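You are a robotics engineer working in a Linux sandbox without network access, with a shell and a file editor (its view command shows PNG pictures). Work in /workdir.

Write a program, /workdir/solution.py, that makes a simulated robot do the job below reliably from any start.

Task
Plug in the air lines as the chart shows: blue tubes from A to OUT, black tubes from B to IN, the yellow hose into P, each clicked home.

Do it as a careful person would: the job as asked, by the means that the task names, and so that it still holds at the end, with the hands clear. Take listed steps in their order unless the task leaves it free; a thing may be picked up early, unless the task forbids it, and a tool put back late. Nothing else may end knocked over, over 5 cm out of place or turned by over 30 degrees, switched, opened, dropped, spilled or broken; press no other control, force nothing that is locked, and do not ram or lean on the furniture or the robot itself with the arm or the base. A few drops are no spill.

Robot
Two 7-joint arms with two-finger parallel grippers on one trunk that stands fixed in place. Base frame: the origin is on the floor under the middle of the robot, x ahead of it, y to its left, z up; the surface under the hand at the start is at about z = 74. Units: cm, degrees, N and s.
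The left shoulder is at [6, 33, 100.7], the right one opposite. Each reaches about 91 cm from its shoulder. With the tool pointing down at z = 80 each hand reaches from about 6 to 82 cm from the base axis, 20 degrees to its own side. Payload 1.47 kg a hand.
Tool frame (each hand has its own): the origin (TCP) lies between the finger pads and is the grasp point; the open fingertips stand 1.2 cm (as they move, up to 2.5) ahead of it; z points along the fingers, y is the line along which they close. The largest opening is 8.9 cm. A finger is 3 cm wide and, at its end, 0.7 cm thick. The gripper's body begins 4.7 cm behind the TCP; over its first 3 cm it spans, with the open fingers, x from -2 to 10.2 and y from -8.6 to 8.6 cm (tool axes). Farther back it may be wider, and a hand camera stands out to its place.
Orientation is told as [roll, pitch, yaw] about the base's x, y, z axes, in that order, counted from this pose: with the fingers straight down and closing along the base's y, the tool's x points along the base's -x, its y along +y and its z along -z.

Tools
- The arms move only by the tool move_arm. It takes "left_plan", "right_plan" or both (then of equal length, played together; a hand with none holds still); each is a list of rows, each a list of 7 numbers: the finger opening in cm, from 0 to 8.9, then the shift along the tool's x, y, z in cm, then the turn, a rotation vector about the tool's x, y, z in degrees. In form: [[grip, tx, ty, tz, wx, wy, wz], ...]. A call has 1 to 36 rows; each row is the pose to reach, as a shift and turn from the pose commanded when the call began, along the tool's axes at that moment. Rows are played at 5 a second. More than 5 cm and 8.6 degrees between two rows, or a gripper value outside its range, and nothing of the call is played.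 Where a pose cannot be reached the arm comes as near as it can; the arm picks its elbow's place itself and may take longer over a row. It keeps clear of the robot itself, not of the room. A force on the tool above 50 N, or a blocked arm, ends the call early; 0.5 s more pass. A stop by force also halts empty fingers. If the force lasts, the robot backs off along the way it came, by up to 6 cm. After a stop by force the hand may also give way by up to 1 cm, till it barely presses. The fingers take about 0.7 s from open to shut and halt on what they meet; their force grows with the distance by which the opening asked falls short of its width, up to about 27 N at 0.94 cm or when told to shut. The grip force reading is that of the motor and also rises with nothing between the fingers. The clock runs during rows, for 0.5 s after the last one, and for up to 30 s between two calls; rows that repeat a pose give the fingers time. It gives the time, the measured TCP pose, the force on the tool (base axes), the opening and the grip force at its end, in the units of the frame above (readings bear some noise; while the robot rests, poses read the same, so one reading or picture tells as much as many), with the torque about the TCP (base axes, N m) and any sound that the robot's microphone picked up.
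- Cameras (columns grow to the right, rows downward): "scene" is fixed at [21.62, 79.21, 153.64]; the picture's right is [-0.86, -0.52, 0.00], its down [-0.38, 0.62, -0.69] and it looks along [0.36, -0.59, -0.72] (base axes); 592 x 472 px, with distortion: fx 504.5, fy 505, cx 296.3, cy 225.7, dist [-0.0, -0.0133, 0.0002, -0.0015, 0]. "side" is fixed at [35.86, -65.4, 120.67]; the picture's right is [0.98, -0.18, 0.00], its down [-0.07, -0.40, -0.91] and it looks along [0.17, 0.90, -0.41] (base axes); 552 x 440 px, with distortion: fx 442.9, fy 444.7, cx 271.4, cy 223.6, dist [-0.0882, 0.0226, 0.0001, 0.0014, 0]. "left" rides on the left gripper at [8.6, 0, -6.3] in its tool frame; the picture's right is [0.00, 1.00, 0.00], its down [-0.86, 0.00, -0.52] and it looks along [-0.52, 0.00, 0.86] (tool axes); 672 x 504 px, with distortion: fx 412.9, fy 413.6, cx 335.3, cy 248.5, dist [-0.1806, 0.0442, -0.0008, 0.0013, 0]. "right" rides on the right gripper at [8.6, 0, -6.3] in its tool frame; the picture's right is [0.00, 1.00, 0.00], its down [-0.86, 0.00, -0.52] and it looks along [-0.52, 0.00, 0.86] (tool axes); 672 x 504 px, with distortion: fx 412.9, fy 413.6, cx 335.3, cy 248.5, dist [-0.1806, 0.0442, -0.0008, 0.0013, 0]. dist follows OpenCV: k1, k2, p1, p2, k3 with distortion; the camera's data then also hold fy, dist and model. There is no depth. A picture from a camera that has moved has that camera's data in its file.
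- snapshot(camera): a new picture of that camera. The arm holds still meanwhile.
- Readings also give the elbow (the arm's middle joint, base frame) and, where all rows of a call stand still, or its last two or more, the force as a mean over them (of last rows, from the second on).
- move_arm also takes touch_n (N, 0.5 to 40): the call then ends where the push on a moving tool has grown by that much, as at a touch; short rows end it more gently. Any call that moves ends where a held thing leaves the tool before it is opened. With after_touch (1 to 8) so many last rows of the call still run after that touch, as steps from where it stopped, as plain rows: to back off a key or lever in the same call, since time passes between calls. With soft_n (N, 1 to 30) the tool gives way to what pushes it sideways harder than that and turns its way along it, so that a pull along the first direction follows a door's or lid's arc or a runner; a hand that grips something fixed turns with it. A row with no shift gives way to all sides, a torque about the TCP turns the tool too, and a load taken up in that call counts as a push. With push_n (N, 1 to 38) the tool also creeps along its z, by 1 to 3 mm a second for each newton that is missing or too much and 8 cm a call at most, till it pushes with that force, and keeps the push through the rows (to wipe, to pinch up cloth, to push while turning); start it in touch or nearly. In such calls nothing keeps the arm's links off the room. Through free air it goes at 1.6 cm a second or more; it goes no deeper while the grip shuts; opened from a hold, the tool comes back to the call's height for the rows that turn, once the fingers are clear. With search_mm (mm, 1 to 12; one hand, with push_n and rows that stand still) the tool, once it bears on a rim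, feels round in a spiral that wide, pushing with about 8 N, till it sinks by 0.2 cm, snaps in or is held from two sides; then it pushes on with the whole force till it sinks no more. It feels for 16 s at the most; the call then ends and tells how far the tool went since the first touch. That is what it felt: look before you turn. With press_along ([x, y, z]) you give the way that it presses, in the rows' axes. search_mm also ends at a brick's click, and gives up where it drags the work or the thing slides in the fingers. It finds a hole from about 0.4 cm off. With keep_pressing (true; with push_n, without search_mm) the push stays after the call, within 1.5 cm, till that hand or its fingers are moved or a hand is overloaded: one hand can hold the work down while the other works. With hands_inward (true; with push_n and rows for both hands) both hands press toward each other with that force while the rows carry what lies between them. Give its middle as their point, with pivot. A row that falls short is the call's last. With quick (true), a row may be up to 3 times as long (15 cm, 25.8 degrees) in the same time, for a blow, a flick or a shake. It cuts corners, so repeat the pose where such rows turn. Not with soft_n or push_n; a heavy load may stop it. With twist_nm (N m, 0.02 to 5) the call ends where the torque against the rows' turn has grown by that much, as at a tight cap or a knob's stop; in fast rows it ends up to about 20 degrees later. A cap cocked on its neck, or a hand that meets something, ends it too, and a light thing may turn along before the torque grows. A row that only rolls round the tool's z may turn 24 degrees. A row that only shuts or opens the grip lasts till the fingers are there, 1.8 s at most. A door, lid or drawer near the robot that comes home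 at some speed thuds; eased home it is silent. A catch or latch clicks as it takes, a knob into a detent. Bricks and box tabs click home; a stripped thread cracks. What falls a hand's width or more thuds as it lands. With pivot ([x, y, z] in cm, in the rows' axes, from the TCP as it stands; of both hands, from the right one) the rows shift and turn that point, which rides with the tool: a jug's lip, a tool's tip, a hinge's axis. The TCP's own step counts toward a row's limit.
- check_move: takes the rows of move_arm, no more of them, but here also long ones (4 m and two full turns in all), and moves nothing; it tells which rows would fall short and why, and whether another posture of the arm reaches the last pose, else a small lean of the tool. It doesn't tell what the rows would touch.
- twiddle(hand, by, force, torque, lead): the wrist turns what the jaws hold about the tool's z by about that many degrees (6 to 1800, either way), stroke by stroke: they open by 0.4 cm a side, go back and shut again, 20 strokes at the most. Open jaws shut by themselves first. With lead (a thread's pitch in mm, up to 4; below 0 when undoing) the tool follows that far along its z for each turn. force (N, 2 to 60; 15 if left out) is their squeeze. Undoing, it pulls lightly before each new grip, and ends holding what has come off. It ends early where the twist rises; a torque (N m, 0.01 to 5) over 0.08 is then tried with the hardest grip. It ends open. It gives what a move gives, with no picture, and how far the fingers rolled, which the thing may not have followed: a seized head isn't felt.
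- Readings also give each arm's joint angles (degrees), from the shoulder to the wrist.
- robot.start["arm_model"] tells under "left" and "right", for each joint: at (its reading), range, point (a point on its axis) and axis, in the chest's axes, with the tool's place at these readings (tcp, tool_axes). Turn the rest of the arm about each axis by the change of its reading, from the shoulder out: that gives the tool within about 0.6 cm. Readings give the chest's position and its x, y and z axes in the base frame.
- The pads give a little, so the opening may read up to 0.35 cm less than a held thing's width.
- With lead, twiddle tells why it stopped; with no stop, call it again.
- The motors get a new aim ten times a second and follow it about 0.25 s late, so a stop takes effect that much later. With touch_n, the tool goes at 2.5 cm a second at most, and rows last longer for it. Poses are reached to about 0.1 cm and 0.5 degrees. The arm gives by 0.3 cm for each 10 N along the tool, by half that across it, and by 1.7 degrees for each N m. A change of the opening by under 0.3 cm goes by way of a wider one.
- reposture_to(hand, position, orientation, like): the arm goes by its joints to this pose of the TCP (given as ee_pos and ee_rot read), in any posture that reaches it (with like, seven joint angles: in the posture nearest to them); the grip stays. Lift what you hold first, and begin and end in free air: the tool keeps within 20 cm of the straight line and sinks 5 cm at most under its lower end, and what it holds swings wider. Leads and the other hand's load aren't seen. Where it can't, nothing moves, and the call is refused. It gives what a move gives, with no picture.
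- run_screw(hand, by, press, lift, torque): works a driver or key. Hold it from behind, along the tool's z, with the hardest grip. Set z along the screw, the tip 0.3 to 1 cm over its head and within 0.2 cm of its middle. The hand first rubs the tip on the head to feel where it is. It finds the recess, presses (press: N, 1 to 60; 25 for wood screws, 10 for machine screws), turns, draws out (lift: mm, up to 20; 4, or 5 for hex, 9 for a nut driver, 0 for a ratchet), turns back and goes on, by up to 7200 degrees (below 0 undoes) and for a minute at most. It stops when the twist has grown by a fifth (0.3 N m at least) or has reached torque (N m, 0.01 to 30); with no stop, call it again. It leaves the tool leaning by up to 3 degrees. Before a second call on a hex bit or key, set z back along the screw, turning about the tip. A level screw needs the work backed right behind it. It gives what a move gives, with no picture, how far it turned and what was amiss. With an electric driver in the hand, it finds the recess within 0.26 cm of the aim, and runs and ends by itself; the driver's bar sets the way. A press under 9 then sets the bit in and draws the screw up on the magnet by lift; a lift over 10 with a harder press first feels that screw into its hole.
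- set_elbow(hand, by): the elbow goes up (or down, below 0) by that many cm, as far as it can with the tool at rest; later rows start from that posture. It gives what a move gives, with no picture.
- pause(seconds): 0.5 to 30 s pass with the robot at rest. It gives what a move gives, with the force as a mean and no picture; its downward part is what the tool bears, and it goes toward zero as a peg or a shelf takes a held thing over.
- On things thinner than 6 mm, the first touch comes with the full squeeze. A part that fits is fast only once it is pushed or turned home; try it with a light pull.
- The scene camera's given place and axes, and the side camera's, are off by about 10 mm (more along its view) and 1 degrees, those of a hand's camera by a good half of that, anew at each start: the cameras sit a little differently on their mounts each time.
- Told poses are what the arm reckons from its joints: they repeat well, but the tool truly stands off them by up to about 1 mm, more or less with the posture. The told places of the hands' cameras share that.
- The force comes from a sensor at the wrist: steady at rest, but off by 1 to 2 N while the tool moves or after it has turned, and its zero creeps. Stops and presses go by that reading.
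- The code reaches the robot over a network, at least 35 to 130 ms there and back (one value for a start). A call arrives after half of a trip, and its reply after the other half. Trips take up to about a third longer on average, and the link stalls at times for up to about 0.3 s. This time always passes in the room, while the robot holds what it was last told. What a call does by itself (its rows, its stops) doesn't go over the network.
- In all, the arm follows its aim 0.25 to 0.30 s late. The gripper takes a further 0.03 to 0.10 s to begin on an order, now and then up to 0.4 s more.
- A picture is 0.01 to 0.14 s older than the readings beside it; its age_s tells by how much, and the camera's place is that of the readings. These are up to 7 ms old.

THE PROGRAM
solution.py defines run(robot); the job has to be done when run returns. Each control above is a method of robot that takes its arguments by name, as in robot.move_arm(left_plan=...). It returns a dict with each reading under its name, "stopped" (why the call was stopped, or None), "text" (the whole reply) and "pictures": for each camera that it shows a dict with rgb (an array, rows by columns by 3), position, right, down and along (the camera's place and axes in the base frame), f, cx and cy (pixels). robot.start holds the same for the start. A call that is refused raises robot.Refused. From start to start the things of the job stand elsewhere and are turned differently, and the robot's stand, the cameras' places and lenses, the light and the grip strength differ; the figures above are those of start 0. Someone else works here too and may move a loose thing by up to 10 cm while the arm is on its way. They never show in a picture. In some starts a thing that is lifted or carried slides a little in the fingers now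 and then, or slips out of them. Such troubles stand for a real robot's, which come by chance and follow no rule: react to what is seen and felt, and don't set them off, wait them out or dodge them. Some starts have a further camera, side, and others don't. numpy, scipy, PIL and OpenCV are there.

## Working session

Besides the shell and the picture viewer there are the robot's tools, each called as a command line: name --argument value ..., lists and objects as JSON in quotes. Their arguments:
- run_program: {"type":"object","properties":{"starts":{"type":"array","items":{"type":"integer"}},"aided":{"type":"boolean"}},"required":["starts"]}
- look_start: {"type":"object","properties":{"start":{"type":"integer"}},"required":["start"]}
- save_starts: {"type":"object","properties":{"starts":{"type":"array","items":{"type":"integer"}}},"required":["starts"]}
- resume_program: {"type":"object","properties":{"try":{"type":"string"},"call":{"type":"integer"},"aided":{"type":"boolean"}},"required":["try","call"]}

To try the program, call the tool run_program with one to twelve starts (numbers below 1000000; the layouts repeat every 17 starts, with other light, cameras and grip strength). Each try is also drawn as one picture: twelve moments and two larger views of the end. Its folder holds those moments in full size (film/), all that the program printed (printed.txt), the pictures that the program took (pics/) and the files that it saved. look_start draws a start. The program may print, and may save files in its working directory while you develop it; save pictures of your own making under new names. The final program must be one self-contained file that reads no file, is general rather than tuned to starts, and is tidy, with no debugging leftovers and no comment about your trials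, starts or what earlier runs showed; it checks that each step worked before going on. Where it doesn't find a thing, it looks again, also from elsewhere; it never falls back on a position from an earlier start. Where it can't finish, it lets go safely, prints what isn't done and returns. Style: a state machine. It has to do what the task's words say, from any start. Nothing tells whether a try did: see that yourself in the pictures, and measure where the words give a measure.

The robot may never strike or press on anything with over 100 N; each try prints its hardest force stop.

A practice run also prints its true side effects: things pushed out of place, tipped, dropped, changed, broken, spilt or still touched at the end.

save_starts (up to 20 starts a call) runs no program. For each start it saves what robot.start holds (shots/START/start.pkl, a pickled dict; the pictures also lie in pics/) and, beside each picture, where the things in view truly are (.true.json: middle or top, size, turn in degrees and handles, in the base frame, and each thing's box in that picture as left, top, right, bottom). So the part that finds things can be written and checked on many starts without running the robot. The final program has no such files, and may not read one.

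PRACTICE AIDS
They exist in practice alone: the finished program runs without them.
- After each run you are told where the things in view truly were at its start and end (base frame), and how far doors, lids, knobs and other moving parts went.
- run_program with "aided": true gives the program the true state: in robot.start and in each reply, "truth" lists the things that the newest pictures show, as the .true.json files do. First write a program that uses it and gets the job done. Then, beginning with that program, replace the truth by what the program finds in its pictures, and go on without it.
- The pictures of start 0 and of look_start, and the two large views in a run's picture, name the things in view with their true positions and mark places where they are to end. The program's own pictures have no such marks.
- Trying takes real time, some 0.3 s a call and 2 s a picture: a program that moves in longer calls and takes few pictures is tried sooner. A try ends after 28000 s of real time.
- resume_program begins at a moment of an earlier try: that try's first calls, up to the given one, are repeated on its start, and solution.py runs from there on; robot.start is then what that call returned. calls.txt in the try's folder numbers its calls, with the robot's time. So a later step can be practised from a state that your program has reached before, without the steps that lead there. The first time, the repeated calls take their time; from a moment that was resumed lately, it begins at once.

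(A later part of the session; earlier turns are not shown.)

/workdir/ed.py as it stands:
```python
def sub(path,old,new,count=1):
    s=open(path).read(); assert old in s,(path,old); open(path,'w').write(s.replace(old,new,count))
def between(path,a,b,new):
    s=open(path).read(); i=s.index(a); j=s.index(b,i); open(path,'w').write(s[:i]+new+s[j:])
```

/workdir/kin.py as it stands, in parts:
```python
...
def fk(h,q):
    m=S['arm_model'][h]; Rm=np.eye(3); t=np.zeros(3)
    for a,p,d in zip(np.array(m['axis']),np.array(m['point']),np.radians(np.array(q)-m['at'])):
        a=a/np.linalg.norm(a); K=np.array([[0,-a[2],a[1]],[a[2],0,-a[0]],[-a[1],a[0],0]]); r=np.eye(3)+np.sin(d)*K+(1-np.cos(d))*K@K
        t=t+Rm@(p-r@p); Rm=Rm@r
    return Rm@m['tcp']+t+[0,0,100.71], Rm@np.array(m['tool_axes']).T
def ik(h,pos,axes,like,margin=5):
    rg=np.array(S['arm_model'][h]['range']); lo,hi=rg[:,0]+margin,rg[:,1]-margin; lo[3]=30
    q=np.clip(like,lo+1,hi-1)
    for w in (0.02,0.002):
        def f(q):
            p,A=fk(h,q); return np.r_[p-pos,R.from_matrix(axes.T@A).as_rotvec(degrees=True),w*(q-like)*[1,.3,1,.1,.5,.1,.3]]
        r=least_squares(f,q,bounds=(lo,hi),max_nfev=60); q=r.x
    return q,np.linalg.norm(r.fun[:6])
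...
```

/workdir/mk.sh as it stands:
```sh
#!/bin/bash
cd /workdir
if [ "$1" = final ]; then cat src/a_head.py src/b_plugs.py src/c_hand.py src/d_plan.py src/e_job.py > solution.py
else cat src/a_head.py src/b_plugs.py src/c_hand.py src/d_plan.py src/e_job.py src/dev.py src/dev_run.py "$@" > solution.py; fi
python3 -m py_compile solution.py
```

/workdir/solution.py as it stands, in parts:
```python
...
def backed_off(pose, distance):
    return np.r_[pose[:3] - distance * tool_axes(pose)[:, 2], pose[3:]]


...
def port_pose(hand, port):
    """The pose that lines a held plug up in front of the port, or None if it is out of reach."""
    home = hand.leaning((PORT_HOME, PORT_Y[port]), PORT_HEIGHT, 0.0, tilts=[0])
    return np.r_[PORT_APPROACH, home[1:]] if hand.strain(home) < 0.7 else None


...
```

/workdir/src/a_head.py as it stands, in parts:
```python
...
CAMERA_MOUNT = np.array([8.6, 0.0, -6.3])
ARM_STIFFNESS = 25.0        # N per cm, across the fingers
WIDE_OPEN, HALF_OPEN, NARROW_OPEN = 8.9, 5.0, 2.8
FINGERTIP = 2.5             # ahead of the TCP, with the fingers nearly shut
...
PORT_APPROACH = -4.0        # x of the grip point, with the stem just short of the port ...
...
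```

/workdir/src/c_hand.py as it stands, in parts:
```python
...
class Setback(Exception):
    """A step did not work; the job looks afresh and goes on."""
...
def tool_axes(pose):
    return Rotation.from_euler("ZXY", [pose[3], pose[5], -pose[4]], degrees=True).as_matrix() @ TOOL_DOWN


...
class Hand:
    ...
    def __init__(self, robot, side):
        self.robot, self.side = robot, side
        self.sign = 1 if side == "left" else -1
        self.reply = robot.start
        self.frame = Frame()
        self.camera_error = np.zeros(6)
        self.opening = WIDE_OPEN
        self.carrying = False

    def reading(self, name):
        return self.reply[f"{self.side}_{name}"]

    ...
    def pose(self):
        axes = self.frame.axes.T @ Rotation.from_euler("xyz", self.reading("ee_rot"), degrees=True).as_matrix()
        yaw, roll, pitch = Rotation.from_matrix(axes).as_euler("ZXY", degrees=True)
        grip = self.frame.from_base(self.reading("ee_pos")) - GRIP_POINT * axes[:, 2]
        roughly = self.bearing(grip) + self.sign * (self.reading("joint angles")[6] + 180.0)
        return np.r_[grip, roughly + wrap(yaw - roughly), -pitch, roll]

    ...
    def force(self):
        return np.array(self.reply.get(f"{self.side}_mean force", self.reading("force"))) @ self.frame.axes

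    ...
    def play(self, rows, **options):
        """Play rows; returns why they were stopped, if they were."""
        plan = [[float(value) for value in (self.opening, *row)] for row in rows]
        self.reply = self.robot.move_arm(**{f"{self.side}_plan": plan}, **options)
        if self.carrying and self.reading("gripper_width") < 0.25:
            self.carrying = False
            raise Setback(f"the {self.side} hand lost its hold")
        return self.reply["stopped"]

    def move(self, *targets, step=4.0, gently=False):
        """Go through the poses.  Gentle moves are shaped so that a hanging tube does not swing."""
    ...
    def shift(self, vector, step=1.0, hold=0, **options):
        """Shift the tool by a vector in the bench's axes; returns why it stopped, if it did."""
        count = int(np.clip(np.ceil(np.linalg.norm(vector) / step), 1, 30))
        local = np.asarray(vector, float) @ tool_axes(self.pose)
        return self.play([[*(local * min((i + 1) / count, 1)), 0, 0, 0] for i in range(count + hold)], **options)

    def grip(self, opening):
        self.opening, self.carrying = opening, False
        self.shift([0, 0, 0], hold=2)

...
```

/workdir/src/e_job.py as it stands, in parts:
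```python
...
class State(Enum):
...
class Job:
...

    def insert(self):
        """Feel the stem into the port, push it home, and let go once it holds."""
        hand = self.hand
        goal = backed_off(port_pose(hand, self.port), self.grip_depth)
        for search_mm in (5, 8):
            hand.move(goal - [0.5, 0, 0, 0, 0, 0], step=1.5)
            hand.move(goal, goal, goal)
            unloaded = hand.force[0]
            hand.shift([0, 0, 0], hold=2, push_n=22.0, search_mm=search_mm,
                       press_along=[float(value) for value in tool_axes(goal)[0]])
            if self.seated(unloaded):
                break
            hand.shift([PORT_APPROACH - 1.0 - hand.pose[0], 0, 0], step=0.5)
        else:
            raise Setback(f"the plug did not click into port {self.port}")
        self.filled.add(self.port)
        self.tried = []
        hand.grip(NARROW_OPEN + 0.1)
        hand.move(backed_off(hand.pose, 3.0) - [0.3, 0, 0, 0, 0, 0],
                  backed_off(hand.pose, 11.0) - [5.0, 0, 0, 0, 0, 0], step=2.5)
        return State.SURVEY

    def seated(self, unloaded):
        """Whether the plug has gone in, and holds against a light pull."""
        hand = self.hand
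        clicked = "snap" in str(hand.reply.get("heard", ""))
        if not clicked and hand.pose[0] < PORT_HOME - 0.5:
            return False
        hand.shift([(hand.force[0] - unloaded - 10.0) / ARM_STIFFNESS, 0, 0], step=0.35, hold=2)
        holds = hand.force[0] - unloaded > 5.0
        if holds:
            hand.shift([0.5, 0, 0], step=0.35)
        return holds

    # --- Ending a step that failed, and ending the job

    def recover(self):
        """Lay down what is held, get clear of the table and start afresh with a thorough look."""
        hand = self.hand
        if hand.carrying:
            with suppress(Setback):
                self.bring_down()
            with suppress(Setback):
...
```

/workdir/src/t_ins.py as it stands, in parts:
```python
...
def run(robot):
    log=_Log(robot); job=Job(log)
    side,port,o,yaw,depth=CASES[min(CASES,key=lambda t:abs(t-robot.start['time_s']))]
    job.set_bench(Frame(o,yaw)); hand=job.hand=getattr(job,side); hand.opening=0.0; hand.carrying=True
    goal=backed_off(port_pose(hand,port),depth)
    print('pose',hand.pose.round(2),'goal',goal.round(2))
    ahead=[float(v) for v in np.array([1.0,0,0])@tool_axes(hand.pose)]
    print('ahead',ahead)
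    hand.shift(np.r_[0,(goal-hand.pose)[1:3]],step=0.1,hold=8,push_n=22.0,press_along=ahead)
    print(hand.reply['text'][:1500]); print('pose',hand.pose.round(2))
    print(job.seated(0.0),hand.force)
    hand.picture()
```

resume_program --try "013_start14" --call 186 --aided true

```text
start 14: the program ran to its end; ended at 387 s after 3 calls; force stops 0; side effects: air black tube0a is still touched; picture: runs/016_start14/film.png
truly, at the start (base frame, cm): blue air tube middle [34.3, 23.5, 74.4]; blue air plug middle [34.9, 1.2, 74.7], turned -179.0 degrees; blue air plug middle [33.8, 45.9, 74.7], turned 1.0 degrees; black air tube middle [52.2, 23.5, 74.4]; black air plug middle [55.3, 1.4, 74.7], turned -174.0 degrees; black air plug middle [47.8, 45.4, 74.7], turned 12.0 degrees; blue air tube middle [42.6, 17.1, 74.4]; blue air plug middle [46.7, -4.9, 74.7], turned -169.0 degrees; blue air plug middle [38.1, 39.0, 74.7], turned 11.0 degrees; black air tube middle [58.0, 8.4, 74.4]; black air plug middle [59.1, -13.9, 74.7], turned -177.0 degrees; black air plug middle [56.7, 30.7, 74.7], turned 3.0 degrees; yellow air hose middle [46.4, -26.8, 74.8]; yellow air plug middle [56.4, -19.3, 74.8], turned -97.0 degrees
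truly, at the end (base frame, cm): blue air tube middle [47.2, -4.4, 77.4]; blue air plug middle [58.6, -11.0, 79.8], turned -90.0 degrees; blue air plug middle [58.7, 0.2, 79.8], turned -90.0 degrees; black air tube middle [49.2, -8.8, 78.7]; black air plug middle [58.8, -23.0, 79.8], turned -91.0 degrees; black air plug middle [58.6, 5.0, 79.8], turned -90.0 degrees; blue air tube middle [48.9, 28.7, 78.3]; blue air plug middle [58.6, 43.0, 79.8], turned -90.0 degrees; blue air plug middle [58.6, 15.0, 79.8], turned -90.0 degrees; black air tube middle [58.0, 8.4, 74.4]; black air plug middle [59.1, -13.9, 74.7], turned -177.0 degrees; black air plug middle [56.7, 30.7, 74.7], turned 3.0 degrees; yellow air hose middle [42.8, -32.4, 74.8]; yellow air plug middle [43.1, -17.8, 74.8], turned -47.0 degrees; air line chart middle [82.5, 9.0, 91.6], turned -89.0 degrees
pose [ -2.41 -33.04   5.9   -0.47  -1.8   -1.2 ] goal [ -4.   -33.     5.74   0.     0.     0.  ]
ahead [-0.9994669646795784, 0.008241318248303077, -0.03158903587829123]
time_s: 384.6
left_ee_pos: [30.03, 62.05, 104.75]
left_ee_rot: [-0.3, -0.2, 69.9]
left_force: [-0.3, 0.5, 0.1]
left_mean force: [-0.24, 0.43, 0.13]
left_ft_torque: [-0.09, -0.06, -0.02]
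left_gripper_width: 2.89
left_finger_force: 0.1
left_joint angles: [23.6, -42.3, -53.5, 121.6, -32.8, 87.0, -129.9]
left_elbow: [-8.3, 43.8, 124.5]
right_ee_pos: [58.55, -23.01, 81.25]
right_ee_rot: [-1.5, 3.1, -0.2]
right_force: [-20.7, -4.8, 3.6]
right_mean force: [-17.67, -4.51, 3.52]
right_ft_torque: [0.01, 0.23, 0.03]
right_gripper_width: 1.37
right_finger_force: 27.9
right_joint angles: [-38.1, 42.9, 58.3, 105.9, -42.7, 60.4, -141.1]
right_elbow: [26.01, -43.1, 120.3]
right joints allow a turn about the tool's z of: [360.0, -40.0]
chest position: [-0.05, -0.02, 100.7]
chest axes: [[1.0, 0.0, 0.0006], [0.0, 1.0, 0.0001], [-0.0006, -0.0001, 1.0]]
heard: snap
pose [ -1.56 -33.07   5.44  -0.23  -3.1   -1.5 ]
False [ 4.20855235 -0.75808123 -8.03      ]
```

```bash
cd /workdir && python3 - <<'E'
from ed import *
sub('src/e_job.py','''        hand.shift([(hand.force[0] - unloaded - 10.0) / ARM_STIFFNESS, 0, 0], step=0.35, hold=2)
''','''        hand.shift([-0.7, 0, 0], step=0.35, hold=2)
''')
sub('src/e_job.py','hand.shift([0.5, 0, 0], step=0.35)','hand.shift([0.55, 0, 0], step=0.35)')
sub('src/a_head.py','''ARM_STIFFNESS = 25.0        # N per cm, across the fingers
''','')
between('src/t_ins.py',"    ahead=[float","    print(job.seated",'''    hand.shift(np.r_[0,1.5*(goal-hand.pose)[1:3]],step=0.2,hold=2)
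    print('pose',hand.pose.round(2),hand.force)
    hand.shift([0,0,0],hold=2,push_n=24.0,search_mm=1,press_along=[float(value) for value in tool_axes(goal)[0]])
    print(hand.reply.get('heard'),hand.reply['stopped']); print('pose',hand.pose.round(2),hand.force)
''')
E
cat src/t_ins.py; ./mk.sh src/t_ins.py
```

```text
CASES={382.0:('right','lifter IN',(59.95,10.02,74.06),0.11,-0.06),279.7:('right','lifter OUT',(64.88,9.94,74.09),-0.12,-0.08),277.7:('left','1A',(59.95,9.96,74.13),0.0,-0.03)}
def run(robot):
    log=_Log(robot); job=Job(log)
    side,port,o,yaw,depth=CASES[min(CASES,key=lambda t:abs(t-robot.start['time_s']))]
    job.set_bench(Frame(o,yaw)); hand=job.hand=getattr(job,side); hand.opening=0.0; hand.carrying=True
    goal=backed_off(port_pose(hand,port),depth)
    print('pose',hand.pose.round(2),'goal',goal.round(2))
    hand.shift(np.r_[0,1.5*(goal-hand.pose)[1:3]],step=0.2,hold=2)
    print('pose',hand.pose.round(2),hand.force)
    hand.shift([0,0,0],hold=2,push_n=24.0,search_mm=1,press_along=[float(value) for value in tool_axes(goal)[0]])
    print(hand.reply.get('heard'),hand.reply['stopped']); print('pose',hand.pose.round(2),hand.force)
    print(job.seated(0.0),hand.force)
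    hand.picture()
```

resume_program --try "013_start5" --call 132 --aided true

```text
start 5: the program ran to its end; ended at 300 s after 5 calls; force stops 0; side effects: air blue tube1b is still touched; picture: runs/017_start5/film.png
truly, at the start (base frame, cm): blue air tube middle [36.9, 10.4, 74.4]; blue air plug middle [37.9, -11.9, 74.7], turned -178.0 degrees; blue air plug middle [36.0, 32.8, 74.7], turned 2.0 degrees; black air tube middle [39.9, 23.6, 74.4]; black air plug middle [41.7, 1.3, 74.7], turned -175.0 degrees; black air plug middle [37.7, 45.9, 74.7], turned 5.0 degrees; blue air tube middle [56.5, 17.1, 74.4]; blue air plug middle [56.1, -5.2, 74.7], turned 180.0 degrees; blue air plug middle [56.4, 39.5, 74.7], turned 0.0 degrees; black air tube middle [52.0, 20.8, 74.4]; black air plug middle [52.3, -1.5, 74.7], turned -179.0 degrees; black air plug middle [51.7, 43.2, 74.7], turned 1.0 degrees; yellow air hose middle [46.7, -27.9, 74.8]; yellow air plug middle [57.1, -19.3, 74.8], turned -84.0 degrees
truly, at the end (base frame, cm): blue air tube middle [47.1, -4.4, 77.6]; blue air plug middle [58.7, 0.2, 79.8], turned -90.0 degrees; blue air plug middle [58.5, -11.0, 79.8], turned -90.0 degrees; black air tube middle [39.9, 23.6, 74.4]; black air plug middle [41.7, 1.3, 74.7], turned -175.0 degrees; black air plug middle [37.7, 45.9, 74.7], turned 5.0 degrees; blue air tube middle [36.7, 17.9, 76.5]; blue air plug middle [17.2, 21.3, 68.3], turned 119.0 degrees; blue air plug middle [58.7, 15.0, 79.7], turned -92.0 degrees; black air tube middle [49.1, 35.4, 74.4]; black air plug middle [51.5, 13.2, 74.7], turned -174.0 degrees; black air plug middle [47.8, 57.8, 74.7], turned 1.0 degrees; yellow air hose middle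 [41.2, -33.8, 74.8]; yellow air plug middle [32.4, -17.0, 74.8], turned -5.0 degrees; air line chart middle [82.8, 10.0, 91.6], turned -90.0 degrees; white bottle middle [56.7, -90.5, 85.0], turned -61.0 degrees
pose [-2.39  4.93  5.21 -0.21 -4.6   0.1 ] goal [-4.    5.    5.77  0.    0.    0.  ]
pose [-2.56  4.96  5.77 -0.29 -4.6  -0.1 ] [-1.88 -2.49 -6.83]
None None
pose [-2.04  4.95  5.76 -0.51 -4.2   1.5 ] [-8.13 -2.39  0.21]
True [-3.3 -4.2  1.5]
```

resume_program --try "013_start14" --call 186 --aided true

```text
start 14: the program ran to its end; ended at 403 s after 5 calls; force stops 0; side effects: air black tube0a is still touched; picture: runs/018_start14/film.png
truly, at the start (base frame, cm): blue air tube middle [34.3, 23.5, 74.4]; blue air plug middle [34.9, 1.2, 74.7], turned -179.0 degrees; blue air plug middle [33.8, 45.9, 74.7], turned 1.0 degrees; black air tube middle [52.2, 23.5, 74.4]; black air plug middle [55.3, 1.4, 74.7], turned -174.0 degrees; black air plug middle [47.8, 45.4, 74.7], turned 12.0 degrees; blue air tube middle [42.6, 17.1, 74.4]; blue air plug middle [46.7, -4.9, 74.7], turned -169.0 degrees; blue air plug middle [38.1, 39.0, 74.7], turned 11.0 degrees; black air tube middle [58.0, 8.4, 74.4]; black air plug middle [59.1, -13.9, 74.7], turned -177.0 degrees; black air plug middle [56.7, 30.7, 74.7], turned 3.0 degrees; yellow air hose middle [46.4, -26.8, 74.8]; yellow air plug middle [56.4, -19.3, 74.8], turned -97.0 degrees
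truly, at the end (base frame, cm): blue air tube middle [47.2, -4.4, 77.5]; blue air plug middle [58.6, -11.0, 79.8], turned -90.0 degrees; blue air plug middle [58.7, 0.2, 79.8], turned -90.0 degrees; black air tube middle [49.0, -8.8, 79.1]; black air plug middle [58.3, -23.0, 80.1], turned -87.0 degrees; black air plug middle [58.6, 4.9, 79.8], turned -89.0 degrees; blue air tube middle [48.9, 28.7, 78.3]; blue air plug middle [58.6, 43.0, 79.8], turned -90.0 degrees; blue air plug middle [58.6, 15.0, 79.8], turned -90.0 degrees; black air tube middle [58.0, 8.4, 74.4]; black air plug middle [59.1, -13.9, 74.7], turned -177.0 degrees; black air plug middle [56.7, 30.7, 74.7], turned 3.0 degrees; yellow air hose middle [42.8, -32.4, 74.8]; air line chart middle [82.5, 9.0, 91.6], turned -89.0 degrees
pose [ -2.41 -33.04   5.9   -0.47  -1.8   -1.2 ] goal [ -4.   -33.     5.74   0.     0.     0.  ]
pose [ -2.41 -33.03   5.89  -0.57  -1.6   -1.3 ] [-3.63534972 -2.78302576  3.94      ]
None None
pose [ -2.34 -33.07   5.9   -0.24  -2.6   -1.6 ] [-7.04474828 -2.46647961  1.04      ]
True [-4.60671104 -3.49116219 -6.3       ]
```

resume_program --try "013_start6" --call 141 --aided true

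```text
start 6: the program ran to its end; ended at 301 s after 5 calls; force stops 0; side effects: air blue tube1a is still touched; picture: runs/019_start6/film.png
truly, at the start (base frame, cm): blue air tube middle [43.6, 25.7, 74.4]; blue air plug middle [39.3, 3.7, 74.7], turned 171.0 degrees; blue air plug middle [48.9, 47.4, 74.7], turned -13.0 degrees; black air tube middle [43.9, 11.7, 74.4]; black air plug middle [39.9, -10.3, 74.7], turned 171.0 degrees; black air plug middle [46.8, 33.9, 74.7], turned -4.0 degrees; blue air tube middle [59.4, 15.5, 74.4]; blue air plug middle [64.0, -6.1, 74.7], turned -175.0 degrees; blue air plug middle [49.7, 35.3, 74.7], turned 33.0 degrees; black air tube middle [56.8, 18.2, 74.6]; black air plug middle [57.0, -4.1, 74.7], turned -175.0 degrees; black air plug middle [57.8, 40.5, 74.7], turned -3.0 degrees; yellow air hose middle [51.9, -24.2, 74.8]; yellow air plug middle [62.3, -13.8, 74.8], turned -91.0 degrees
truly, at the end (base frame, cm): blue air tube middle [43.9, 25.6, 74.4]; blue air plug middle [39.3, 3.7, 74.7], turned 171.0 degrees; blue air plug middle [48.9, 47.5, 74.7], turned -12.0 degrees; black air tube middle [46.0, 35.6, 74.6]; black air plug middle [44.2, 13.3, 74.7], turned 176.0 degrees; black air plug middle [46.9, 57.9, 74.7], turned 0.0 degrees; blue air tube middle [52.0, -5.8, 78.3]; blue air plug middle [63.2, -11.0, 80.1], turned -87.0 degrees; blue air plug middle [63.6, 0.2, 79.8], turned -90.0 degrees; black air tube middle [57.7, 32.8, 74.5]; black air plug middle [60.2, 10.6, 74.8], turned 6.0 degrees; black air plug middle [55.6, 55.1, 74.8], turned -175.0 degrees; yellow air hose middle [47.1, -33.2, 74.8]; yellow air plug middle [44.4, -18.0, 74.8], turned -40.0 degrees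; air line chart middle [87.6, 9.4, 91.6], turned -89.0 degrees
pose [ -2.51 -20.97   6.05  -0.2   -3.4   -1.4 ] goal [ -4.   -21.     5.72   0.     0.     0.  ]
pose [ -2.51 -20.95   5.92  -0.3   -3.2   -1.5 ] [-7.5230301 -3.3357635  8.16     ]
None None
pose [-2.430e+00 -2.097e+01  5.920e+00 -1.000e-02 -4.000e+00 -2.490e+00] [-7.67367903 -3.02607834  2.5       ]
True [-3.99370805 -3.00837099 -4.7       ]
```

```bash
cd /workdir && python3 - <<'E'
from ed import *
between('src/e_job.py','    def insert(self):','    # --- Ending a step that failed','''    def insert(self):
        """Feel the stem into the port, push it home, and let go once it has clicked and holds."""
        hand = self.hand
        goal = backed_off(port_pose(hand, self.port), self.grip_depth)
        for search_mm in (5, 8):
            hand.move(goal - [0.5, 0, 0, 0, 0, 0], step=1.5)
            hand.move(goal, goal, goal)
            unloaded, hand.clicked = hand.force[0], False
            hand.push(hold=2, search_mm=search_mm)
            if not hand.clicked and hand.pose[0] > PORT_APPROACH + 1.2:
                # A plug that sits askew in the fingers jams; with its stem in the port it is levered straight.
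                hand.shift((goal - hand.pose)[:3] * [0, 1.5, 1.5], step=0.2)
                hand.push(hold=10)
            if self.holds(unloaded):
                break
        else:
            raise Setback(f"the plug did not click into port {self.port}")
        self.filled.add(self.port)
        self.tried = []
        hand.grip(NARROW_OPEN + 0.1)
        hand.move(backed_off(hand.pose, 3.0) - [0.3, 0, 0, 0, 0, 0],
                  backed_off(hand.pose, 11.0) - [5.0, 0, 0, 0, 0, 0], step=2.5)
        return State.SURVEY

    def holds(self, unloaded):
        """Pull till the plug resists or is out.  Without a click it must resist more than a jam can."""
        hand = self.hand
        for _ in range(10):
            hand.shift([-0.35, 0, 0], hold=2)
            pull = hand.force[0] - unloaded
            if pull > (5.0 if hand.clicked else 25.0):
                hand.shift([pull / ARM_STIFFNESS, 0, 0], step=0.35)
                return True
            if hand.pose[0] < PORT_APPROACH:
                break
        return False

''')
sub('src/a_head.py','''WIDE_OPEN, HALF''','''ARM_STIFFNESS = 22.0        # N per cm, across the fingers
WIDE_OPEN, HALF''')
sub('src/c_hand.py','''        self.carrying = False

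    def reading''','''        self.carrying = False
        self.clicked = False        # set by the sound of a latch

    def reading''')
sub('src/c_hand.py','''        if self.carrying and self.reading("gripper_width") < 0.25:''','''        self.clicked |= "snap" in str(self.reply.get("heard", ""))
        if self.carrying and self.reading("gripper_width") < 0.25:''')
sub('src/c_hand.py','''    def grip(self, opening):''','''    def push(self, **options):
        """Press toward the ports with the force that a plug needs."""
        self.shift([0, 0, 0], push_n=22.0, press_along=tool_axes(self.pose)[0].tolist(), **options)

    def grip(self, opening):''')
between('src/t_ins.py',"    hand.shift(np.r_[0,1.5","    hand.picture",'''    hand.shift((goal - hand.pose)[:3] * [0, 1.5, 1.5], step=0.2)
    print('pose',hand.pose.round(2),hand.force.round(1))
    hand.push(hold=10)
    print(hand.clicked,hand.reply['stopped']); print('pose',hand.pose.round(2),hand.force.round(1))
    print(job.holds(0.0),hand.force.round(1),hand.pose.round(2))
''')
E
./mk.sh src/t_ins.py; tail -12 solution.py
```

```text
def run(robot):
    log=_Log(robot); job=Job(log)
    side,port,o,yaw,depth=CASES[min(CASES,key=lambda t:abs(t-robot.start['time_s']))]
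    job.set_bench(Frame(o,yaw)); hand=job.hand=getattr(job,side); hand.opening=0.0; hand.carrying=True
    goal=backed_off(port_pose(hand,port),depth)
    print('pose',hand.pose.round(2),'goal',goal.round(2))
    hand.shift((goal - hand.pose)[:3] * [0, 1.5, 1.5], step=0.2)
    print('pose',hand.pose.round(2),hand.force.round(1))
    hand.push(hold=10)
    print(hand.clicked,hand.reply['stopped']); print('pose',hand.pose.round(2),hand.force.round(1))
    print(job.holds(0.0),hand.force.round(1),hand.pose.round(2))
    hand.picture()
```

resume_program --try "013_start5" --call 132 --aided true

```text
start 5: the program ran to its end; ended at 288 s after 8 calls; force stops 0; side effects: air blue tube1b is still touched; picture: runs/020_start5/film.png
truly, at the start (base frame, cm): blue air tube middle [36.9, 10.4, 74.4]; blue air plug middle [37.9, -11.9, 74.7], turned -178.0 degrees; blue air plug middle [36.0, 32.8, 74.7], turned 2.0 degrees; black air tube middle [39.9, 23.6, 74.4]; black air plug middle [41.7, 1.3, 74.7], turned -175.0 degrees; black air plug middle [37.7, 45.9, 74.7], turned 5.0 degrees; blue air tube middle [56.5, 17.1, 74.4]; blue air plug middle [56.1, -5.2, 74.7], turned 180.0 degrees; blue air plug middle [56.4, 39.5, 74.7], turned 0.0 degrees; black air tube middle [52.0, 20.8, 74.4]; black air plug middle [52.3, -1.5, 74.7], turned -179.0 degrees; black air plug middle [51.7, 43.2, 74.7], turned 1.0 degrees; yellow air hose middle [46.7, -27.9, 74.8]; yellow air plug middle [57.1, -19.3, 74.8], turned -84.0 degrees
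truly, at the end (base frame, cm): blue air tube middle [47.1, -4.4, 77.6]; blue air plug middle [58.7, 0.2, 79.8], turned -90.0 degrees; blue air plug middle [58.5, -11.0, 79.8], turned -90.0 degrees; black air tube middle [39.9, 23.6, 74.4]; black air plug middle [41.7, 1.3, 74.7], turned -175.0 degrees; black air plug middle [37.7, 45.9, 74.7], turned 5.0 degrees; blue air tube middle [36.9, 17.8, 76.7]; blue air plug middle [17.3, 21.2, 68.4], turned 117.0 degrees; blue air plug middle [58.8, 15.0, 79.8], turned -90.0 degrees; black air tube middle [49.1, 35.4, 74.4]; black air plug middle [51.5, 13.2, 74.7], turned -174.0 degrees; black air plug middle [47.8, 57.8, 74.7], turned 1.0 degrees; yellow air hose middle [41.2, -33.8, 74.8]; yellow air plug middle [32.4, -17.0, 74.8], turned -5.0 degrees; air line chart middle [82.8, 10.0, 91.6], turned -90.0 degrees; white bottle middle [56.7, -90.5, 85.0], turned -61.0 degrees
pose [-2.39  4.93  5.21 -0.21 -4.6   0.1 ] goal [-4.    5.    5.77  0.    0.    0.  ]
pose [-2.55  4.95  5.73 -0.29 -4.6  -0.1 ] [-2.3 -2.3 -6.8]
True None
pose [-1.84  4.93  5.82 -0.41 -5.7   0.1 ] [-18.1  -0.1   0.3]
True [ 0.6 -3.5 -5.2] [-1.89  4.94  5.98 -0.29 -4.1  -0.2 ]
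```

resume_program --try "013_start14" --call 186 --aided true

```text
start 14: the program ran to its end; ended at 392 s after 8 calls; force stops 0; side effects: air black tube0a is still touched; picture: runs/021_start14/film.png
truly, at the start (base frame, cm): blue air tube middle [34.3, 23.5, 74.4]; blue air plug middle [34.9, 1.2, 74.7], turned -179.0 degrees; blue air plug middle [33.8, 45.9, 74.7], turned 1.0 degrees; black air tube middle [52.2, 23.5, 74.4]; black air plug middle [55.3, 1.4, 74.7], turned -174.0 degrees; black air plug middle [47.8, 45.4, 74.7], turned 12.0 degrees; blue air tube middle [42.6, 17.1, 74.4]; blue air plug middle [46.7, -4.9, 74.7], turned -169.0 degrees; blue air plug middle [38.1, 39.0, 74.7], turned 11.0 degrees; black air tube middle [58.0, 8.4, 74.4]; black air plug middle [59.1, -13.9, 74.7], turned -177.0 degrees; black air plug middle [56.7, 30.7, 74.7], turned 3.0 degrees; yellow air hose middle [46.4, -26.8, 74.8]; yellow air plug middle [56.4, -19.3, 74.8], turned -97.0 degrees
truly, at the end (base frame, cm): blue air tube middle [47.3, -4.4, 77.3]; blue air plug middle [58.6, -11.0, 79.8], turned -90.0 degrees; blue air plug middle [58.7, 0.2, 79.8], turned -90.0 degrees; black air tube middle [49.2, -8.8, 78.5]; black air plug middle [58.8, -23.0, 79.8], turned -91.0 degrees; black air plug middle [58.6, 5.0, 79.8], turned -90.0 degrees; blue air tube middle [48.9, 28.7, 78.3]; blue air plug middle [58.6, 43.0, 79.8], turned -90.0 degrees; blue air plug middle [58.6, 15.0, 79.8], turned -90.0 degrees; black air tube middle [58.0, 8.4, 74.4]; black air plug middle [59.1, -13.9, 74.7], turned -177.0 degrees; black air plug middle [56.7, 30.7, 74.7], turned 3.0 degrees; yellow air hose middle [42.8, -32.4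, 74.8]; air line chart middle [82.5, 9.0, 91.6], turned -89.0 degrees
pose [ -2.41 -33.04   5.9   -0.47  -1.8   -1.2 ] goal [ -4.   -33.     5.74   0.     0.     0.  ]
pose [ -2.41 -33.03   5.89  -0.57  -1.6   -1.3 ] [-3.6 -2.8  3.9]
True None
pose [ -1.59 -33.09   5.41  -0.23  -3.2   -1.5 ] [-16.9  -4.4   5. ]
True [-1.5 -2.2 -4.2] [ -1.62 -33.07   5.38  -0.46  -2.2   -1.3 ]
```

resume_program --try "013_start6" --call 141 --aided true

```text
start 6: the program ran to its end; ended at 290 s after 8 calls; force stops 0; side effects: air blue tube1a is still touched; picture: runs/022_start6/film.png
truly, at the start (base frame, cm): blue air tube middle [43.6, 25.7, 74.4]; blue air plug middle [39.3, 3.7, 74.7], turned 171.0 degrees; blue air plug middle [48.9, 47.4, 74.7], turned -13.0 degrees; black air tube middle [43.9, 11.7, 74.4]; black air plug middle [39.9, -10.3, 74.7], turned 171.0 degrees; black air plug middle [46.8, 33.9, 74.7], turned -4.0 degrees; blue air tube middle [59.4, 15.5, 74.4]; blue air plug middle [64.0, -6.1, 74.7], turned -175.0 degrees; blue air plug middle [49.7, 35.3, 74.7], turned 33.0 degrees; black air tube middle [56.8, 18.2, 74.6]; black air plug middle [57.0, -4.1, 74.7], turned -175.0 degrees; black air plug middle [57.8, 40.5, 74.7], turned -3.0 degrees; yellow air hose middle [51.9, -24.2, 74.8]; yellow air plug middle [62.3, -13.8, 74.8], turned -91.0 degrees
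truly, at the end (base frame, cm): blue air tube middle [43.9, 25.6, 74.4]; blue air plug middle [39.3, 3.7, 74.7], turned 171.0 degrees; blue air plug middle [48.9, 47.5, 74.7], turned -12.0 degrees; black air tube middle [46.0, 35.6, 74.6]; black air plug middle [44.2, 13.3, 74.7], turned 176.0 degrees; black air plug middle [46.9, 57.9, 74.7], turned 0.0 degrees; blue air tube middle [52.4, -5.8, 77.2]; blue air plug middle [63.7, -11.0, 79.8], turned -91.0 degrees; blue air plug middle [63.6, 0.2, 79.8], turned -90.0 degrees; black air tube middle [57.7, 32.8, 74.5]; black air plug middle [60.2, 10.6, 74.8], turned 6.0 degrees; black air plug middle [55.6, 55.1, 74.8], turned -175.0 degrees; yellow air hose middle [47.1, -33.2, 74.8]; yellow air plug middle [44.4, -18.0, 74.8], turned -40.0 degrees; air line chart middle [87.6, 9.4, 91.6], turned -89.0 degrees
pose [ -2.51 -20.97   6.05  -0.2   -3.4   -1.4 ] goal [ -4.   -21.     5.72   0.     0.     0.  ]
pose [ -2.53 -20.93   5.97  -0.3   -3.2   -1.5 ] [-7.5 -3.1  8.3]
True None
pose [ -1.65 -20.98   5.42  -0.03  -4.8   -1.79] [-17.4  -5.1   6.2]
True [-1.7 -0.  -1.3] [ -1.75 -20.99   5.38  -0.09  -3.7   -1.4 ]
```

```bash
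cd /workdir && cat > t_unw.py <<'E'
import numpy as np,re,ast,glob
from kin import *
def exc(h,q):
    q=np.array(q,float); p,A=fk(h,q); sg=1 if h=='left' else -1
    b=np.degrees(np.arctan2(p[1]-33*sg,p[0]-6))
    q1,e=ik(h,p,A,np.array([-sg*b,0,0,110,0,80,np.clip(q[6]+(q[0]+q[2])+sg*b,-170,170)]))
    P=np.array([fk(h,q+(q1-q)*t)[0]-p for t in np.linspace(0,1,21)])
    return q1.round(),round(e,2),'max',P[np.linalg.norm(P,axis=1).argmax()].round(),'sink',P[:,2].min().round(1)
for h,q in [('left',[-138,42,156,132,-16,87,-111]),('left',[91,-69,-42,128,-42,110,-78]),('left',[-104,-21,148,69,11,93,-133]),('left',[-108,25,145,113,-14,88,-140]),('left',[-135,15,125,108,-12,81,-96]),('left',[-162,-18,107,65,21,91,-130]),('left',[-175,-6,131,70,29,102,-175]),('left',[116,-46,-92,120,-53,45,-121]),('right',[-156,42,127,121,-33,88,-130]),('left',[175,-42,-90,77,-44,98,-102])]:
    print(h,q,fk(h,q)[0].round(),*exc(h,q))
E
python3 t_unw.py; grep -h "n=0" runs/013*/dev.txt | cut -c1-200; grep -B1 -h "n=0" runs/013*/dev.txt | cut -c1-200; python3 sh.py 013_start5 0 75 -m | grep -v '^seen\|^grip' | cut -c1-170
```

```text
left [-138, 42, 156, 132, -16, 87, -111] [ 35.  30. 107.] [   7.  -37.   -1.  133.   -0.   84. -129.] 0.0 max [ -2.  -0. -19.] sink -18.9
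left [91, -69, -42, 128, -42, 110, -78] [ 35.  30. 107.] [   8.  -37.   -1.  133.   -2.   84. -127.] 0.0 max [-4.  1.  5.] sink 0.0
left [-104, -21, 148, 69, 11, 93, -133] [ 40. -11. 111.] [  53.   19.   -0.   69.    0.   92. -127.] 0.0 max [-3.  6. 18.] sink -0.0
left [-108, 25, 145, 113, -14, 88, -140] [ 40.  16. 111.] [  27.  -19.   -0.  113.   -0.   86. -154.] 0.0 max [  0.  -1. -14.] sink -13.5
left [-135, 15, 125, 108, -12, 81, -96] [ 48.  46. 107.] [ -17.   -8.   -0.  108.    0.   80. -106.] 0.0 max [ 0. -0. -7.] sink -7.4
left [-162, -18, 107, 65, 21, 91, -130] [ 50.  65. 125.] [ -36.    8.    0.   66.   -1.   88. -118.] 0.0 max [-5. -3. 10.] sink -0.0
left [-175, -6, 131, 70, 29, 102, -175] [ 49.  55. 124.] [ -72.    5.   36.   71.   21.   99. -170.] 0.01 max [-2. -1.  3.] sink 0.0
left [116, -46, -92, 120, -53, 45, -121] [59. 17. 93.] [   1.    6.   13.  123.   19.   32. -170.] 0.0 max [-2.  3. 19.] sink 0.0
right [-156, 42, 127, 121, -33, 88, -130] [ 30. -62. 105.] [ -49.  -20.   -0.  123.   -1.   77. -160.] 0.0 max [ -0.   3. -16.] sink -15.8
left [175, -42, -90, 77, -44, 98, -102] [ 41.  -9. 109.] [  50.   13.    1.   80.   -1.   85. -128.] 0.0 max [-5.  7. 20.] sink -0.0
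  #24 t=43.6 real=61 l n=0 [34.94, 30.1, 106.81] [0.3, 0.3, 44.8] F [0.0, -0.4, -0.1] w 8.87 0.1 q [7, -36, -1, 132, -1, 84, -129]  
  #201 t=410.7 real=802 r n=0 [35.01, -29.99, 106.83] [-0.1, -0.1, -44.9] F [-0.5, -0.4, 0.2] w 4.96 0.1 q [7, -37, -1, 133, -1, 84, -128]  
  #147 t=305.2 real=602 l n=0 [34.99, 30.0, 106.67] [-0.2, 0.0, 45.0] F [0.3, 0.6, 0.0] w 4.97 0.0 q [7, -37, -1, 133, 0, 84, -128]  
  #24 t=47.0 real=66 l n=0 [35.07, 30.02, 106.94] [0.1, 0.2, 44.8] F [-0.1, 0.3, 0.6] w 8.87 0.0 q [7, -36, -1, 132, -1, 84, -129]  
  #155 t=306.8 real=603 r n=0 [35.04, -30.05, 106.71] [0.1, 0.2, -45.0] F [-0.2, 0.0, -0.4] w 4.96 0.1 q [7, -37, -1, 133, 0, 84, -129]  
  #304 t=644.2 real=1119 l n=0 [34.98, 30.13, 106.8] [-0.1, 0.0, 45.0] F [0.1, -0.3, -0.3] w 4.96 0.0 q [7, -37, -1, 133, 0, 84, -129]  
  #23 t=41.2 real=58 l n=13 [34.97, 30.1, 106.79] [0.2, 0.2, 44.9] F [0.0, -0.1, -0.2] w 8.87 0.1 q [87, -66, -42, 128, -40, 107, -81]  
  #24 t=43.6 real=61 l n=0 [34.94, 30.1, 106.81] [0.3, 0.3, 44.8] F [0.0, -0.4, -0.1] w 8.87 0.1 q [7, -36, -1, 132, -1, 84, -129]  
--
  #200 t=406.7 real=799 r n=9 [35.0, -29.98, 106.8] [0.0, 0.0, -44.7] F [-0.5, 0.0, 0.0] w 4.96 0.0 q [-122, 48, 146, 131, -24, 91, -101]  
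  #201 t=410.7 real=802 r n=0 [35.01, -29.99, 106.83] [-0.1, -0.1, -44.9] F [-0.5, -0.4, 0.2] w 4.96 0.1 q [7, -37, -1, 133, -1, 84, -128]  
--
  #146 t=304.3 real=602 l n=9 [34.95, 30.02, 106.66] [-0.2, 0.0, 45.1] F [0.0, 0.1, -0.1] w 4.97 0.0 q [11, -37, -4, 133, -2, 84, -127]  
  #147 t=305.2 real=602 l n=0 [34.99, 30.0, 106.67] [-0.2, 0.0, 45.0] F [0.3, 0.6, 0.0] w 4.97 0.0 q [7, -37, -1, 133, 0, 84, -128]  
--
  #23 t=44.5 real=63 l n=13 [35.07, 29.98, 106.92] [0.2, 0.1, 44.9] F [0.3, -0.3, 0.4] w 8.87 0.1 q [91, -69, -42, 128, -42, 110, -78]  
  #24 t=47.0 real=66 l n=0 [35.07, 30.02, 106.94] [0.1, 0.2, 44.8] F [-0.1, 0.3, 0.6] w 8.87 0.0 q [7, -36, -1, 132, -1, 84, -129]  
--
  #154 t=303.0 real=599 r n=10 [35.07, -30.04, 106.74] [0.2, 0.3, -45.0] F [-0.2, 0.4, -0.1] w 4.96 0.1 q [-116, 51, 144, 131, -27, 93, -98]  
  #155 t=306.8 real=603 r n=0 [35.04, -30.05, 106.71] [0.1, 0.2, -45.0] F [-0.2, 0.0, -0.4] w 4.96 0.1 q [7, -37, -1, 133, 0, 84, -129]  
--
  #303 t=640.2 real=1115 l n=11 [34.98, 30.12, 106.81] [-0.1, -0.1, 44.8] F [0.2, 0.0, -0.2] w 4.96 0.0 q [-138, 42, 156, 132, -16, 87, -111]  
  #304 t=644.2 real=1119 l n=0 [34.98, 30.13, 106.8] [-0.1, 0.0, 45.0] F [0.1, -0.3, -0.3] w 4.96 0.0 q [7, -37, -1, 133, 0, 84, -129]  
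== FIND_BENCH  # 0
  #1 t=3.8 r n=15 [29.98, -61.99, 104.78] [0.3, 0.0, -69.8] F [-0.2, -0.2, -0.2] w 8.89 0.1 q [34, -53, -56, 120, -41, 95, -122]
== CALIBRATE  # 1
  #2 t=7.2 l n=13 [29.95, 62.03, 104.77] [0.0, -0.3, 70.1] F [0.1, 0.3, 0.0] w 8.89 0.0 q [42, -63, -55, 119, -49, 103, -115]
  #3 t=11.4 r n=17 [53.36, -8.06, 98.68] [-0.3, -7.7, 1.6] F [0.1, -0.2, 0.1] w 8.89 0.0 q [91, 16, -68, 107, 13, 60, -163]
  #5 t=13.3 r n=6 [47.78, -6.95, 93.42] [0.2, -32.0, 10.1] F [-0.4, 0.2, 0.1] w 8.89 0.1 q [91, -13, -57, 140, -55, 27, -113]
  #7 t=15.8 r n=9 [52.32, -4.93, 95.76] [0.1, -20.0, -32.9] F [0.3, 0.0, -0.2] w 8.89 0.0 q [92, 17, -59, 111, -5, 53, -109]
  #9 t=17.9 r n=7 [53.3, -3.38, 93.44] [18.4, -14.5, -13.0] F [0.1, -0.3, -0.1] w 8.89 0.0 q [77, 8, -46, 124, 19, 28, -152]
  #11 t=22.4 r n=19 [30.19, -62.19, 104.59] [-0.1, 0.1, -69.6] F [0.5, -0.1, -0.4] w 8.89 0.1 q [24, -42, -54, 121, -33, 87, -130]
  #12 t=25.8 l n=14 [52.11, 21.85, 98.95] [-0.1, -7.9, 2.1] F [-0.1, 0.2, -0.3] w 8.89 0.0 q [107, -43, -74, 118, -48, 74, -129]
  #14 t=27.7 l n=6 [46.77, 20.5, 93.48] [0.0, -32.1, -6.3] F [0.0, 0.2, 0.0] w 8.89 0.0 q [85, -49, -63, 150, -80, 50, -112]
  #16 t=30.2 l n=9 [51.48, 18.8, 95.76] [0.0, -19.7, 37.2] F [0.6, 0.1, 0.0] w 8.89 0.0 q [109, -24, -77, 124, -49, 63, -87]
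  #18 t=32.3 l n=7 [52.58, 17.31, 93.41] [-18.4, -14.4, 16.8] F [0.2, 0.2, -0.1] w 8.89 0.1 q [103, -46, -80, 133, -58, 46, -109]
bench [59.95  9.96 74.13] -0.0 [array([ 0.13,  0.06, -0.74, -0.95, -0.19,  0.01]), array([-0.61,  0.24,  1.48,  0.26,  0.06, -0.13])]
== SURVEY  # 19
  #20 t=38.4 l n=12 [34.44, -11.98, 110.9] [0.0, -0.1, -0.2] F [0.1, 0.0, 0.0] w 8.89 0.1 q [96, 16, -48, 78, 12, 90, -130]
  #22 t=41.0 l n=9 [34.54, 15.98, 110.85] [-0.1, -0.1, -0.1] F [0.4, -0.2, 0.0] w 8.89 0.0 q [90, -40, -38, 119, -24, 94, -124]
  #24 t=44.9 l n=15 [42.88, 45.61, 106.81] [0.2, 0.0, 90.0] F [0.4, 0.2, 0.1] w 8.89 0.0 q [56, -38, -55, 116, -30, 89, -81]
== CHOOSE  # 25
== PICK  # 25
  #26 t=48.5 l n=8 [29.94, 61.96, 104.76] [-0.1, 0.1, 70.2] F [0.2, 0.1, -0.1] w 8.89 0.0 q [41, -61, -55, 119, -47, 101, -116]
  #27 t=52.7 r n=15 [56.3, -19.49, 89.18] [0.1, 0.0, 4.2] F [-0.1, 0.4, 0.5] w 2.76 0.1 q [39, 16, -26, 112, 8, 54, -175]
  #29 t=54.4 r n=5 [56.1, -19.48, 79.17] [0.1, 0.2, 4.7] F [0.4, 0.1, 0.1] w 2.76 0.0 q [27, 24, -13, 117, 8, 40, -175]
  #30 t=55.6 r n=3 [56.16, -19.51, 77.63] [-0.1, -0.3, 4.6] F [0.2, 0.0, -0.1] w 2.76 0.1 q [27, 26, -12, 117, 8, 37, -176]
  #31 t=57.6 r n=7 [56.11, -19.48, 76.53] [-0.1, -0.2, 4.6] F [-0.1, -0.1, 0.1] w 2.76 0.1 q [20, 27, -5, 117, 4, 36, -172] the force on the tool changed by as much as wa
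  #32 t=59.0 r n=3 [56.1, -19.46, 76.54] [-0.1, -0.2, 4.6] F [-0.37, 0.08, 0.55] w 1.65 27.7 q [20, 27, -5, 117, 4, 36, -172]
== PUT_DOWN  # 32
  #33 t=62.9 r n=16 [32.04, -18.12, 77.57] [0.2, -0.1, 55.0] F [-0.1, 0.0, -0.4] w 1.65 27.8 q [-77, 33, 96, 159, -56, 40, -166]
  #34 t=64.7 r n=5 [32.09, -18.17, 76.53] [0.2, -0.1, 55.0] F [0.7, 0.1, 0.7] w 1.65 27.8 q [-74, 31, 92, 159, -58, 37, -165] the force on the tool changed by as much as 
  #35 t=66.3 r n=3 [32.07, -18.16, 76.52] [0.2, -0.1, 55.0] F [0.07, -0.09, 0.45] w 5.04 0.0 q [-74, 31, 92, 159, -58, 37, -165]
  #36 t=68.2 r n=6 [32.02, -18.17, 89.02] [0.1, -0.3, 55.0] F [-0.3, 0.2, 0.0] w 5.04 0.0 q [-90, 52, 123, 154, -45, 68, -168]
== SURVEY  # 36
  #37 t=72.8 r n=20 [29.87, -61.9, 104.95] [0.0, -0.3, -70.1] F [0.1, 0.0, 0.0] w 5.04 0.1 q [-142, 57, 125, 120, -44, 98, -118]
  #38 t=77.6 l n=21 [34.49, -12.08, 110.86] [-0.1, 0.0, 0.0] F [0.1, -0.2, -0.2] w 8.89 0.0 q [78, 13, -24, 78, 5, 89, -126]
  #40 t=80.5 l n=10 [34.58, 16.05, 110.9] [-0.2, 0.0, 0.1] F [-0.1, -0.1, -0.2] w 8.89 0.1 q [74, -34, -30, 119, -16, 91, -132]
  #42 t=84.3 l n=15 [43.05, 45.58, 107.06] [0.1, -0.3, 89.8] F [0.4, 0.0, -0.2] w 8.89 0.1 q [43, -29, -48, 116, -21, 84, -89]
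== CHOOSE  # 43
== PICK  # 43
  #44 t=87.9 l n=7 [51.45, 42.28, 89.16] [0.1, 0.0, 90.0] F [0.3, 0.3, -0.3] w 2.76 0.1 q [53, 10, -66, 125, 12, 52, -110]
  #46 t=89.6 l n=5 [51.47, 42.33, 79.1] [0.0, 0.0, 90.0] F [0.4, 0.0, 0.0] w 2.76 0.1 q [40, 25, -52, 128, 31, 40, -124]
  #47 t=90.6 l n=2 [51.38, 42.35, 77.64] [-0.1, 0.0, 90.0] F [0.3, 0.2, 0.3] w 2.76 0.2 q [38, 27, -49, 128, 34, 38, -126]
  #48 t=92.6 l n=7 [51.39, 42.32, 76.56] [-0.1, 0.0, 90.0] F [0.0, -0.1, 0.3] w 2.76 0.1 q [36, 28, -47, 128, 35, 37, -127] the force on the tool changed by as much as wa
  #49 t=94.2 l n=3 [51.38, 42.32, 76.58] [-0.1, 0.0, 90.0] F [-0.01, -0.01, 0.34] w 1.36 27.9 q [36, 28, -47, 128, 35, 37, -127]
== PUT_DOWN  # 49
  #50 t=97.2 l n=11 [47.91, 57.03, 77.58] [-0.1, 0.0, 90.0] F [-0.1, 0.0, -0.4] w 1.36 27.8 q [18, 30, -48, 124, 36, 40, -145]
  #51 t=98.8 l n=5 [47.95, 56.98, 76.59] [-0.1, 0.0, 90.0] F [0.0, 0.0, 0.2] w 1.36 28.2 q [16, 32, -46, 124, 37, 39, -146] the force on the tool changed by as much as wa
  #52 t=100.4 l n=3 [47.95, 56.98, 76.59] [-0.1, 0.0, 90.0] F [-0.14, 0.02, 0.06] w 4.97 0.1 q [16, 32, -46, 124, 37, 39, -146]
  #53 t=102.3 l n=6 [47.92, 57.04, 89.13] [-0.2, 0.0, 90.0] F [-0.3, -0.2, 0.2] w 4.97 0.0 q [29, 15, -62, 121, 17, 53, -132]
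== SURVEY  # 53
  #54 t=107.1 l n=21 [34.61, -12.11, 110.82] [0.2, 0.1, 0.0] F [-0.2, 0.0, -0.3] w 8.86 0.1 q [73, 13, -18, 78, 4, 90, -125]
  #56 t=109.9 l n=10 [34.55, 16.01, 110.78] [-0.1, -0.1, 0.1] F [-0.3, -0.4, -0.1] w 8.86 0.0 q [65, -31, -24, 120, -12, 89, -136]
  #58 t=113.7 l n=15 [42.94, 45.56, 106.85] [0.2, 0.1, 89.9] F [-0.2, -0.1, -0.3] w 8.86 0.1 q [34, -25, -42, 117, -16, 82, -94]
== CHOOSE  # 59
== PICK  # 59
  #60 t=120.7 l n=25 [38.25, -6.74, 93.95] [-0.1, 0.3, -102.2] F [0.0, 0.0, 0.4] w 2.83 0.1 q [36, 10, 16, 110, -3, 61, 131]
  #61 t=122.1 l n=3 [37.79, -11.03, 89.13] [0.2, -0.4, -88.8] F [0.1, -0.1, 0.0] w 2.83 0.1 q [40, 18, 16, 107, -6, 55, 149]
  #63 t=123.6 l n=4 [37.77, -10.98, 79.17] [-0.1, 0.0, -88.3] F [-0.4, -0.2, 0.3] w 2.83 0.1 q [42, 28, 13, 111, -9, 42, 152]
  #64 t=124.9 l n=3 [37.8, -11.0, 77.58] [-0.2, 0.0, -88.8] F [-0.1, -0.1, 0.4] w 2.83 0.0 q [42, 30, 13, 111, -10, 40, 152]
  #65 t=126.7 l n=7 [37.79, -11.01, 76.62] [-0.2, 0.0, -88.8] F [0.1, 0.0, -0.1] w 2.83 0.1 q [42, 31, 12, 111, -10, 39, 152] the force on the tool changed by as much as 
  #66 t=128.3 l n=3 [37.79, -11.01, 76.64] [-0.2, 0.0, -88.8] F [0.24, 0.19, 0.24] w 1.4 28.2 q [42, 31, 12, 111, -10, 39, 152]
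== LAY_OUT  # 66
  #67 t=134.3 l n=25 [37.03, 14.89, 124.89] [0.1, 0.3, -88.6] F [0.0, 0.0, -0.7] w 1.36 28.2 q [27, -12, 3, 82, 0, 110, 121]
  #68 t=140.1 l n=26 [41.29, -8.65, 124.82] [-1.4, 21.8, 127.7] F [0.1, 0.1, -1.0] w 1.4 27.7 q [40, 3, 11, 74, -1, 81, -2]
  #69 t=143.8 l n=15 [43.29, -19.94, 124.64] [-30.2, 8.7, 55.0] F [0.1, 0.5, -0.6] w 1.4 27.9 q [42, 18, 19, 61, -11, 71, -63]
  #70 t=150.2 l n=29 [54.53, 0.19, 85.88] [0.2, 0.0, 0.0] F [-0.1, -0.3, -0.3] w 1.4 28.1 q [19, 30, 18, 97, -11, 56, -139]
landing [-21.5 -40.1]
== INSERT  # 71
  #72 t=151.5 l n=3 [55.49, 0.24, 81.73] [0.2, 0.0, 0.0] F [-0.3, -0.3, -0.3] w 1.4 27.9 q [19, 35, 17, 96, -13, 51, -138]
  #73 t=152.8 l n=3 [55.95, 0.13, 81.69] [-0.3, 0.1, 0.0] F [0.13, -0.29, -0.5] w 1.4 27.7 q [19, 35, 17, 95, -12, 52, -139]
  #74 t=157.4 l n=3 [58.03, 0.04, 81.72] [0.6, 4.1, 0.2] F [-7.91, 0.8, 0.81] w 1.36 28.2 q [19, 42, 18, 84, -11, 60, -141] it sank and bears again, or is held from two s
  #75 t=158.9 l n=4 [57.87, 0.07, 81.68] [0.3, 3.5, 0.2] F [10.01, -3.69, -5.03] w 1.36 27.9 q [19, 41, 18, 85, -12, 59, -141]
```

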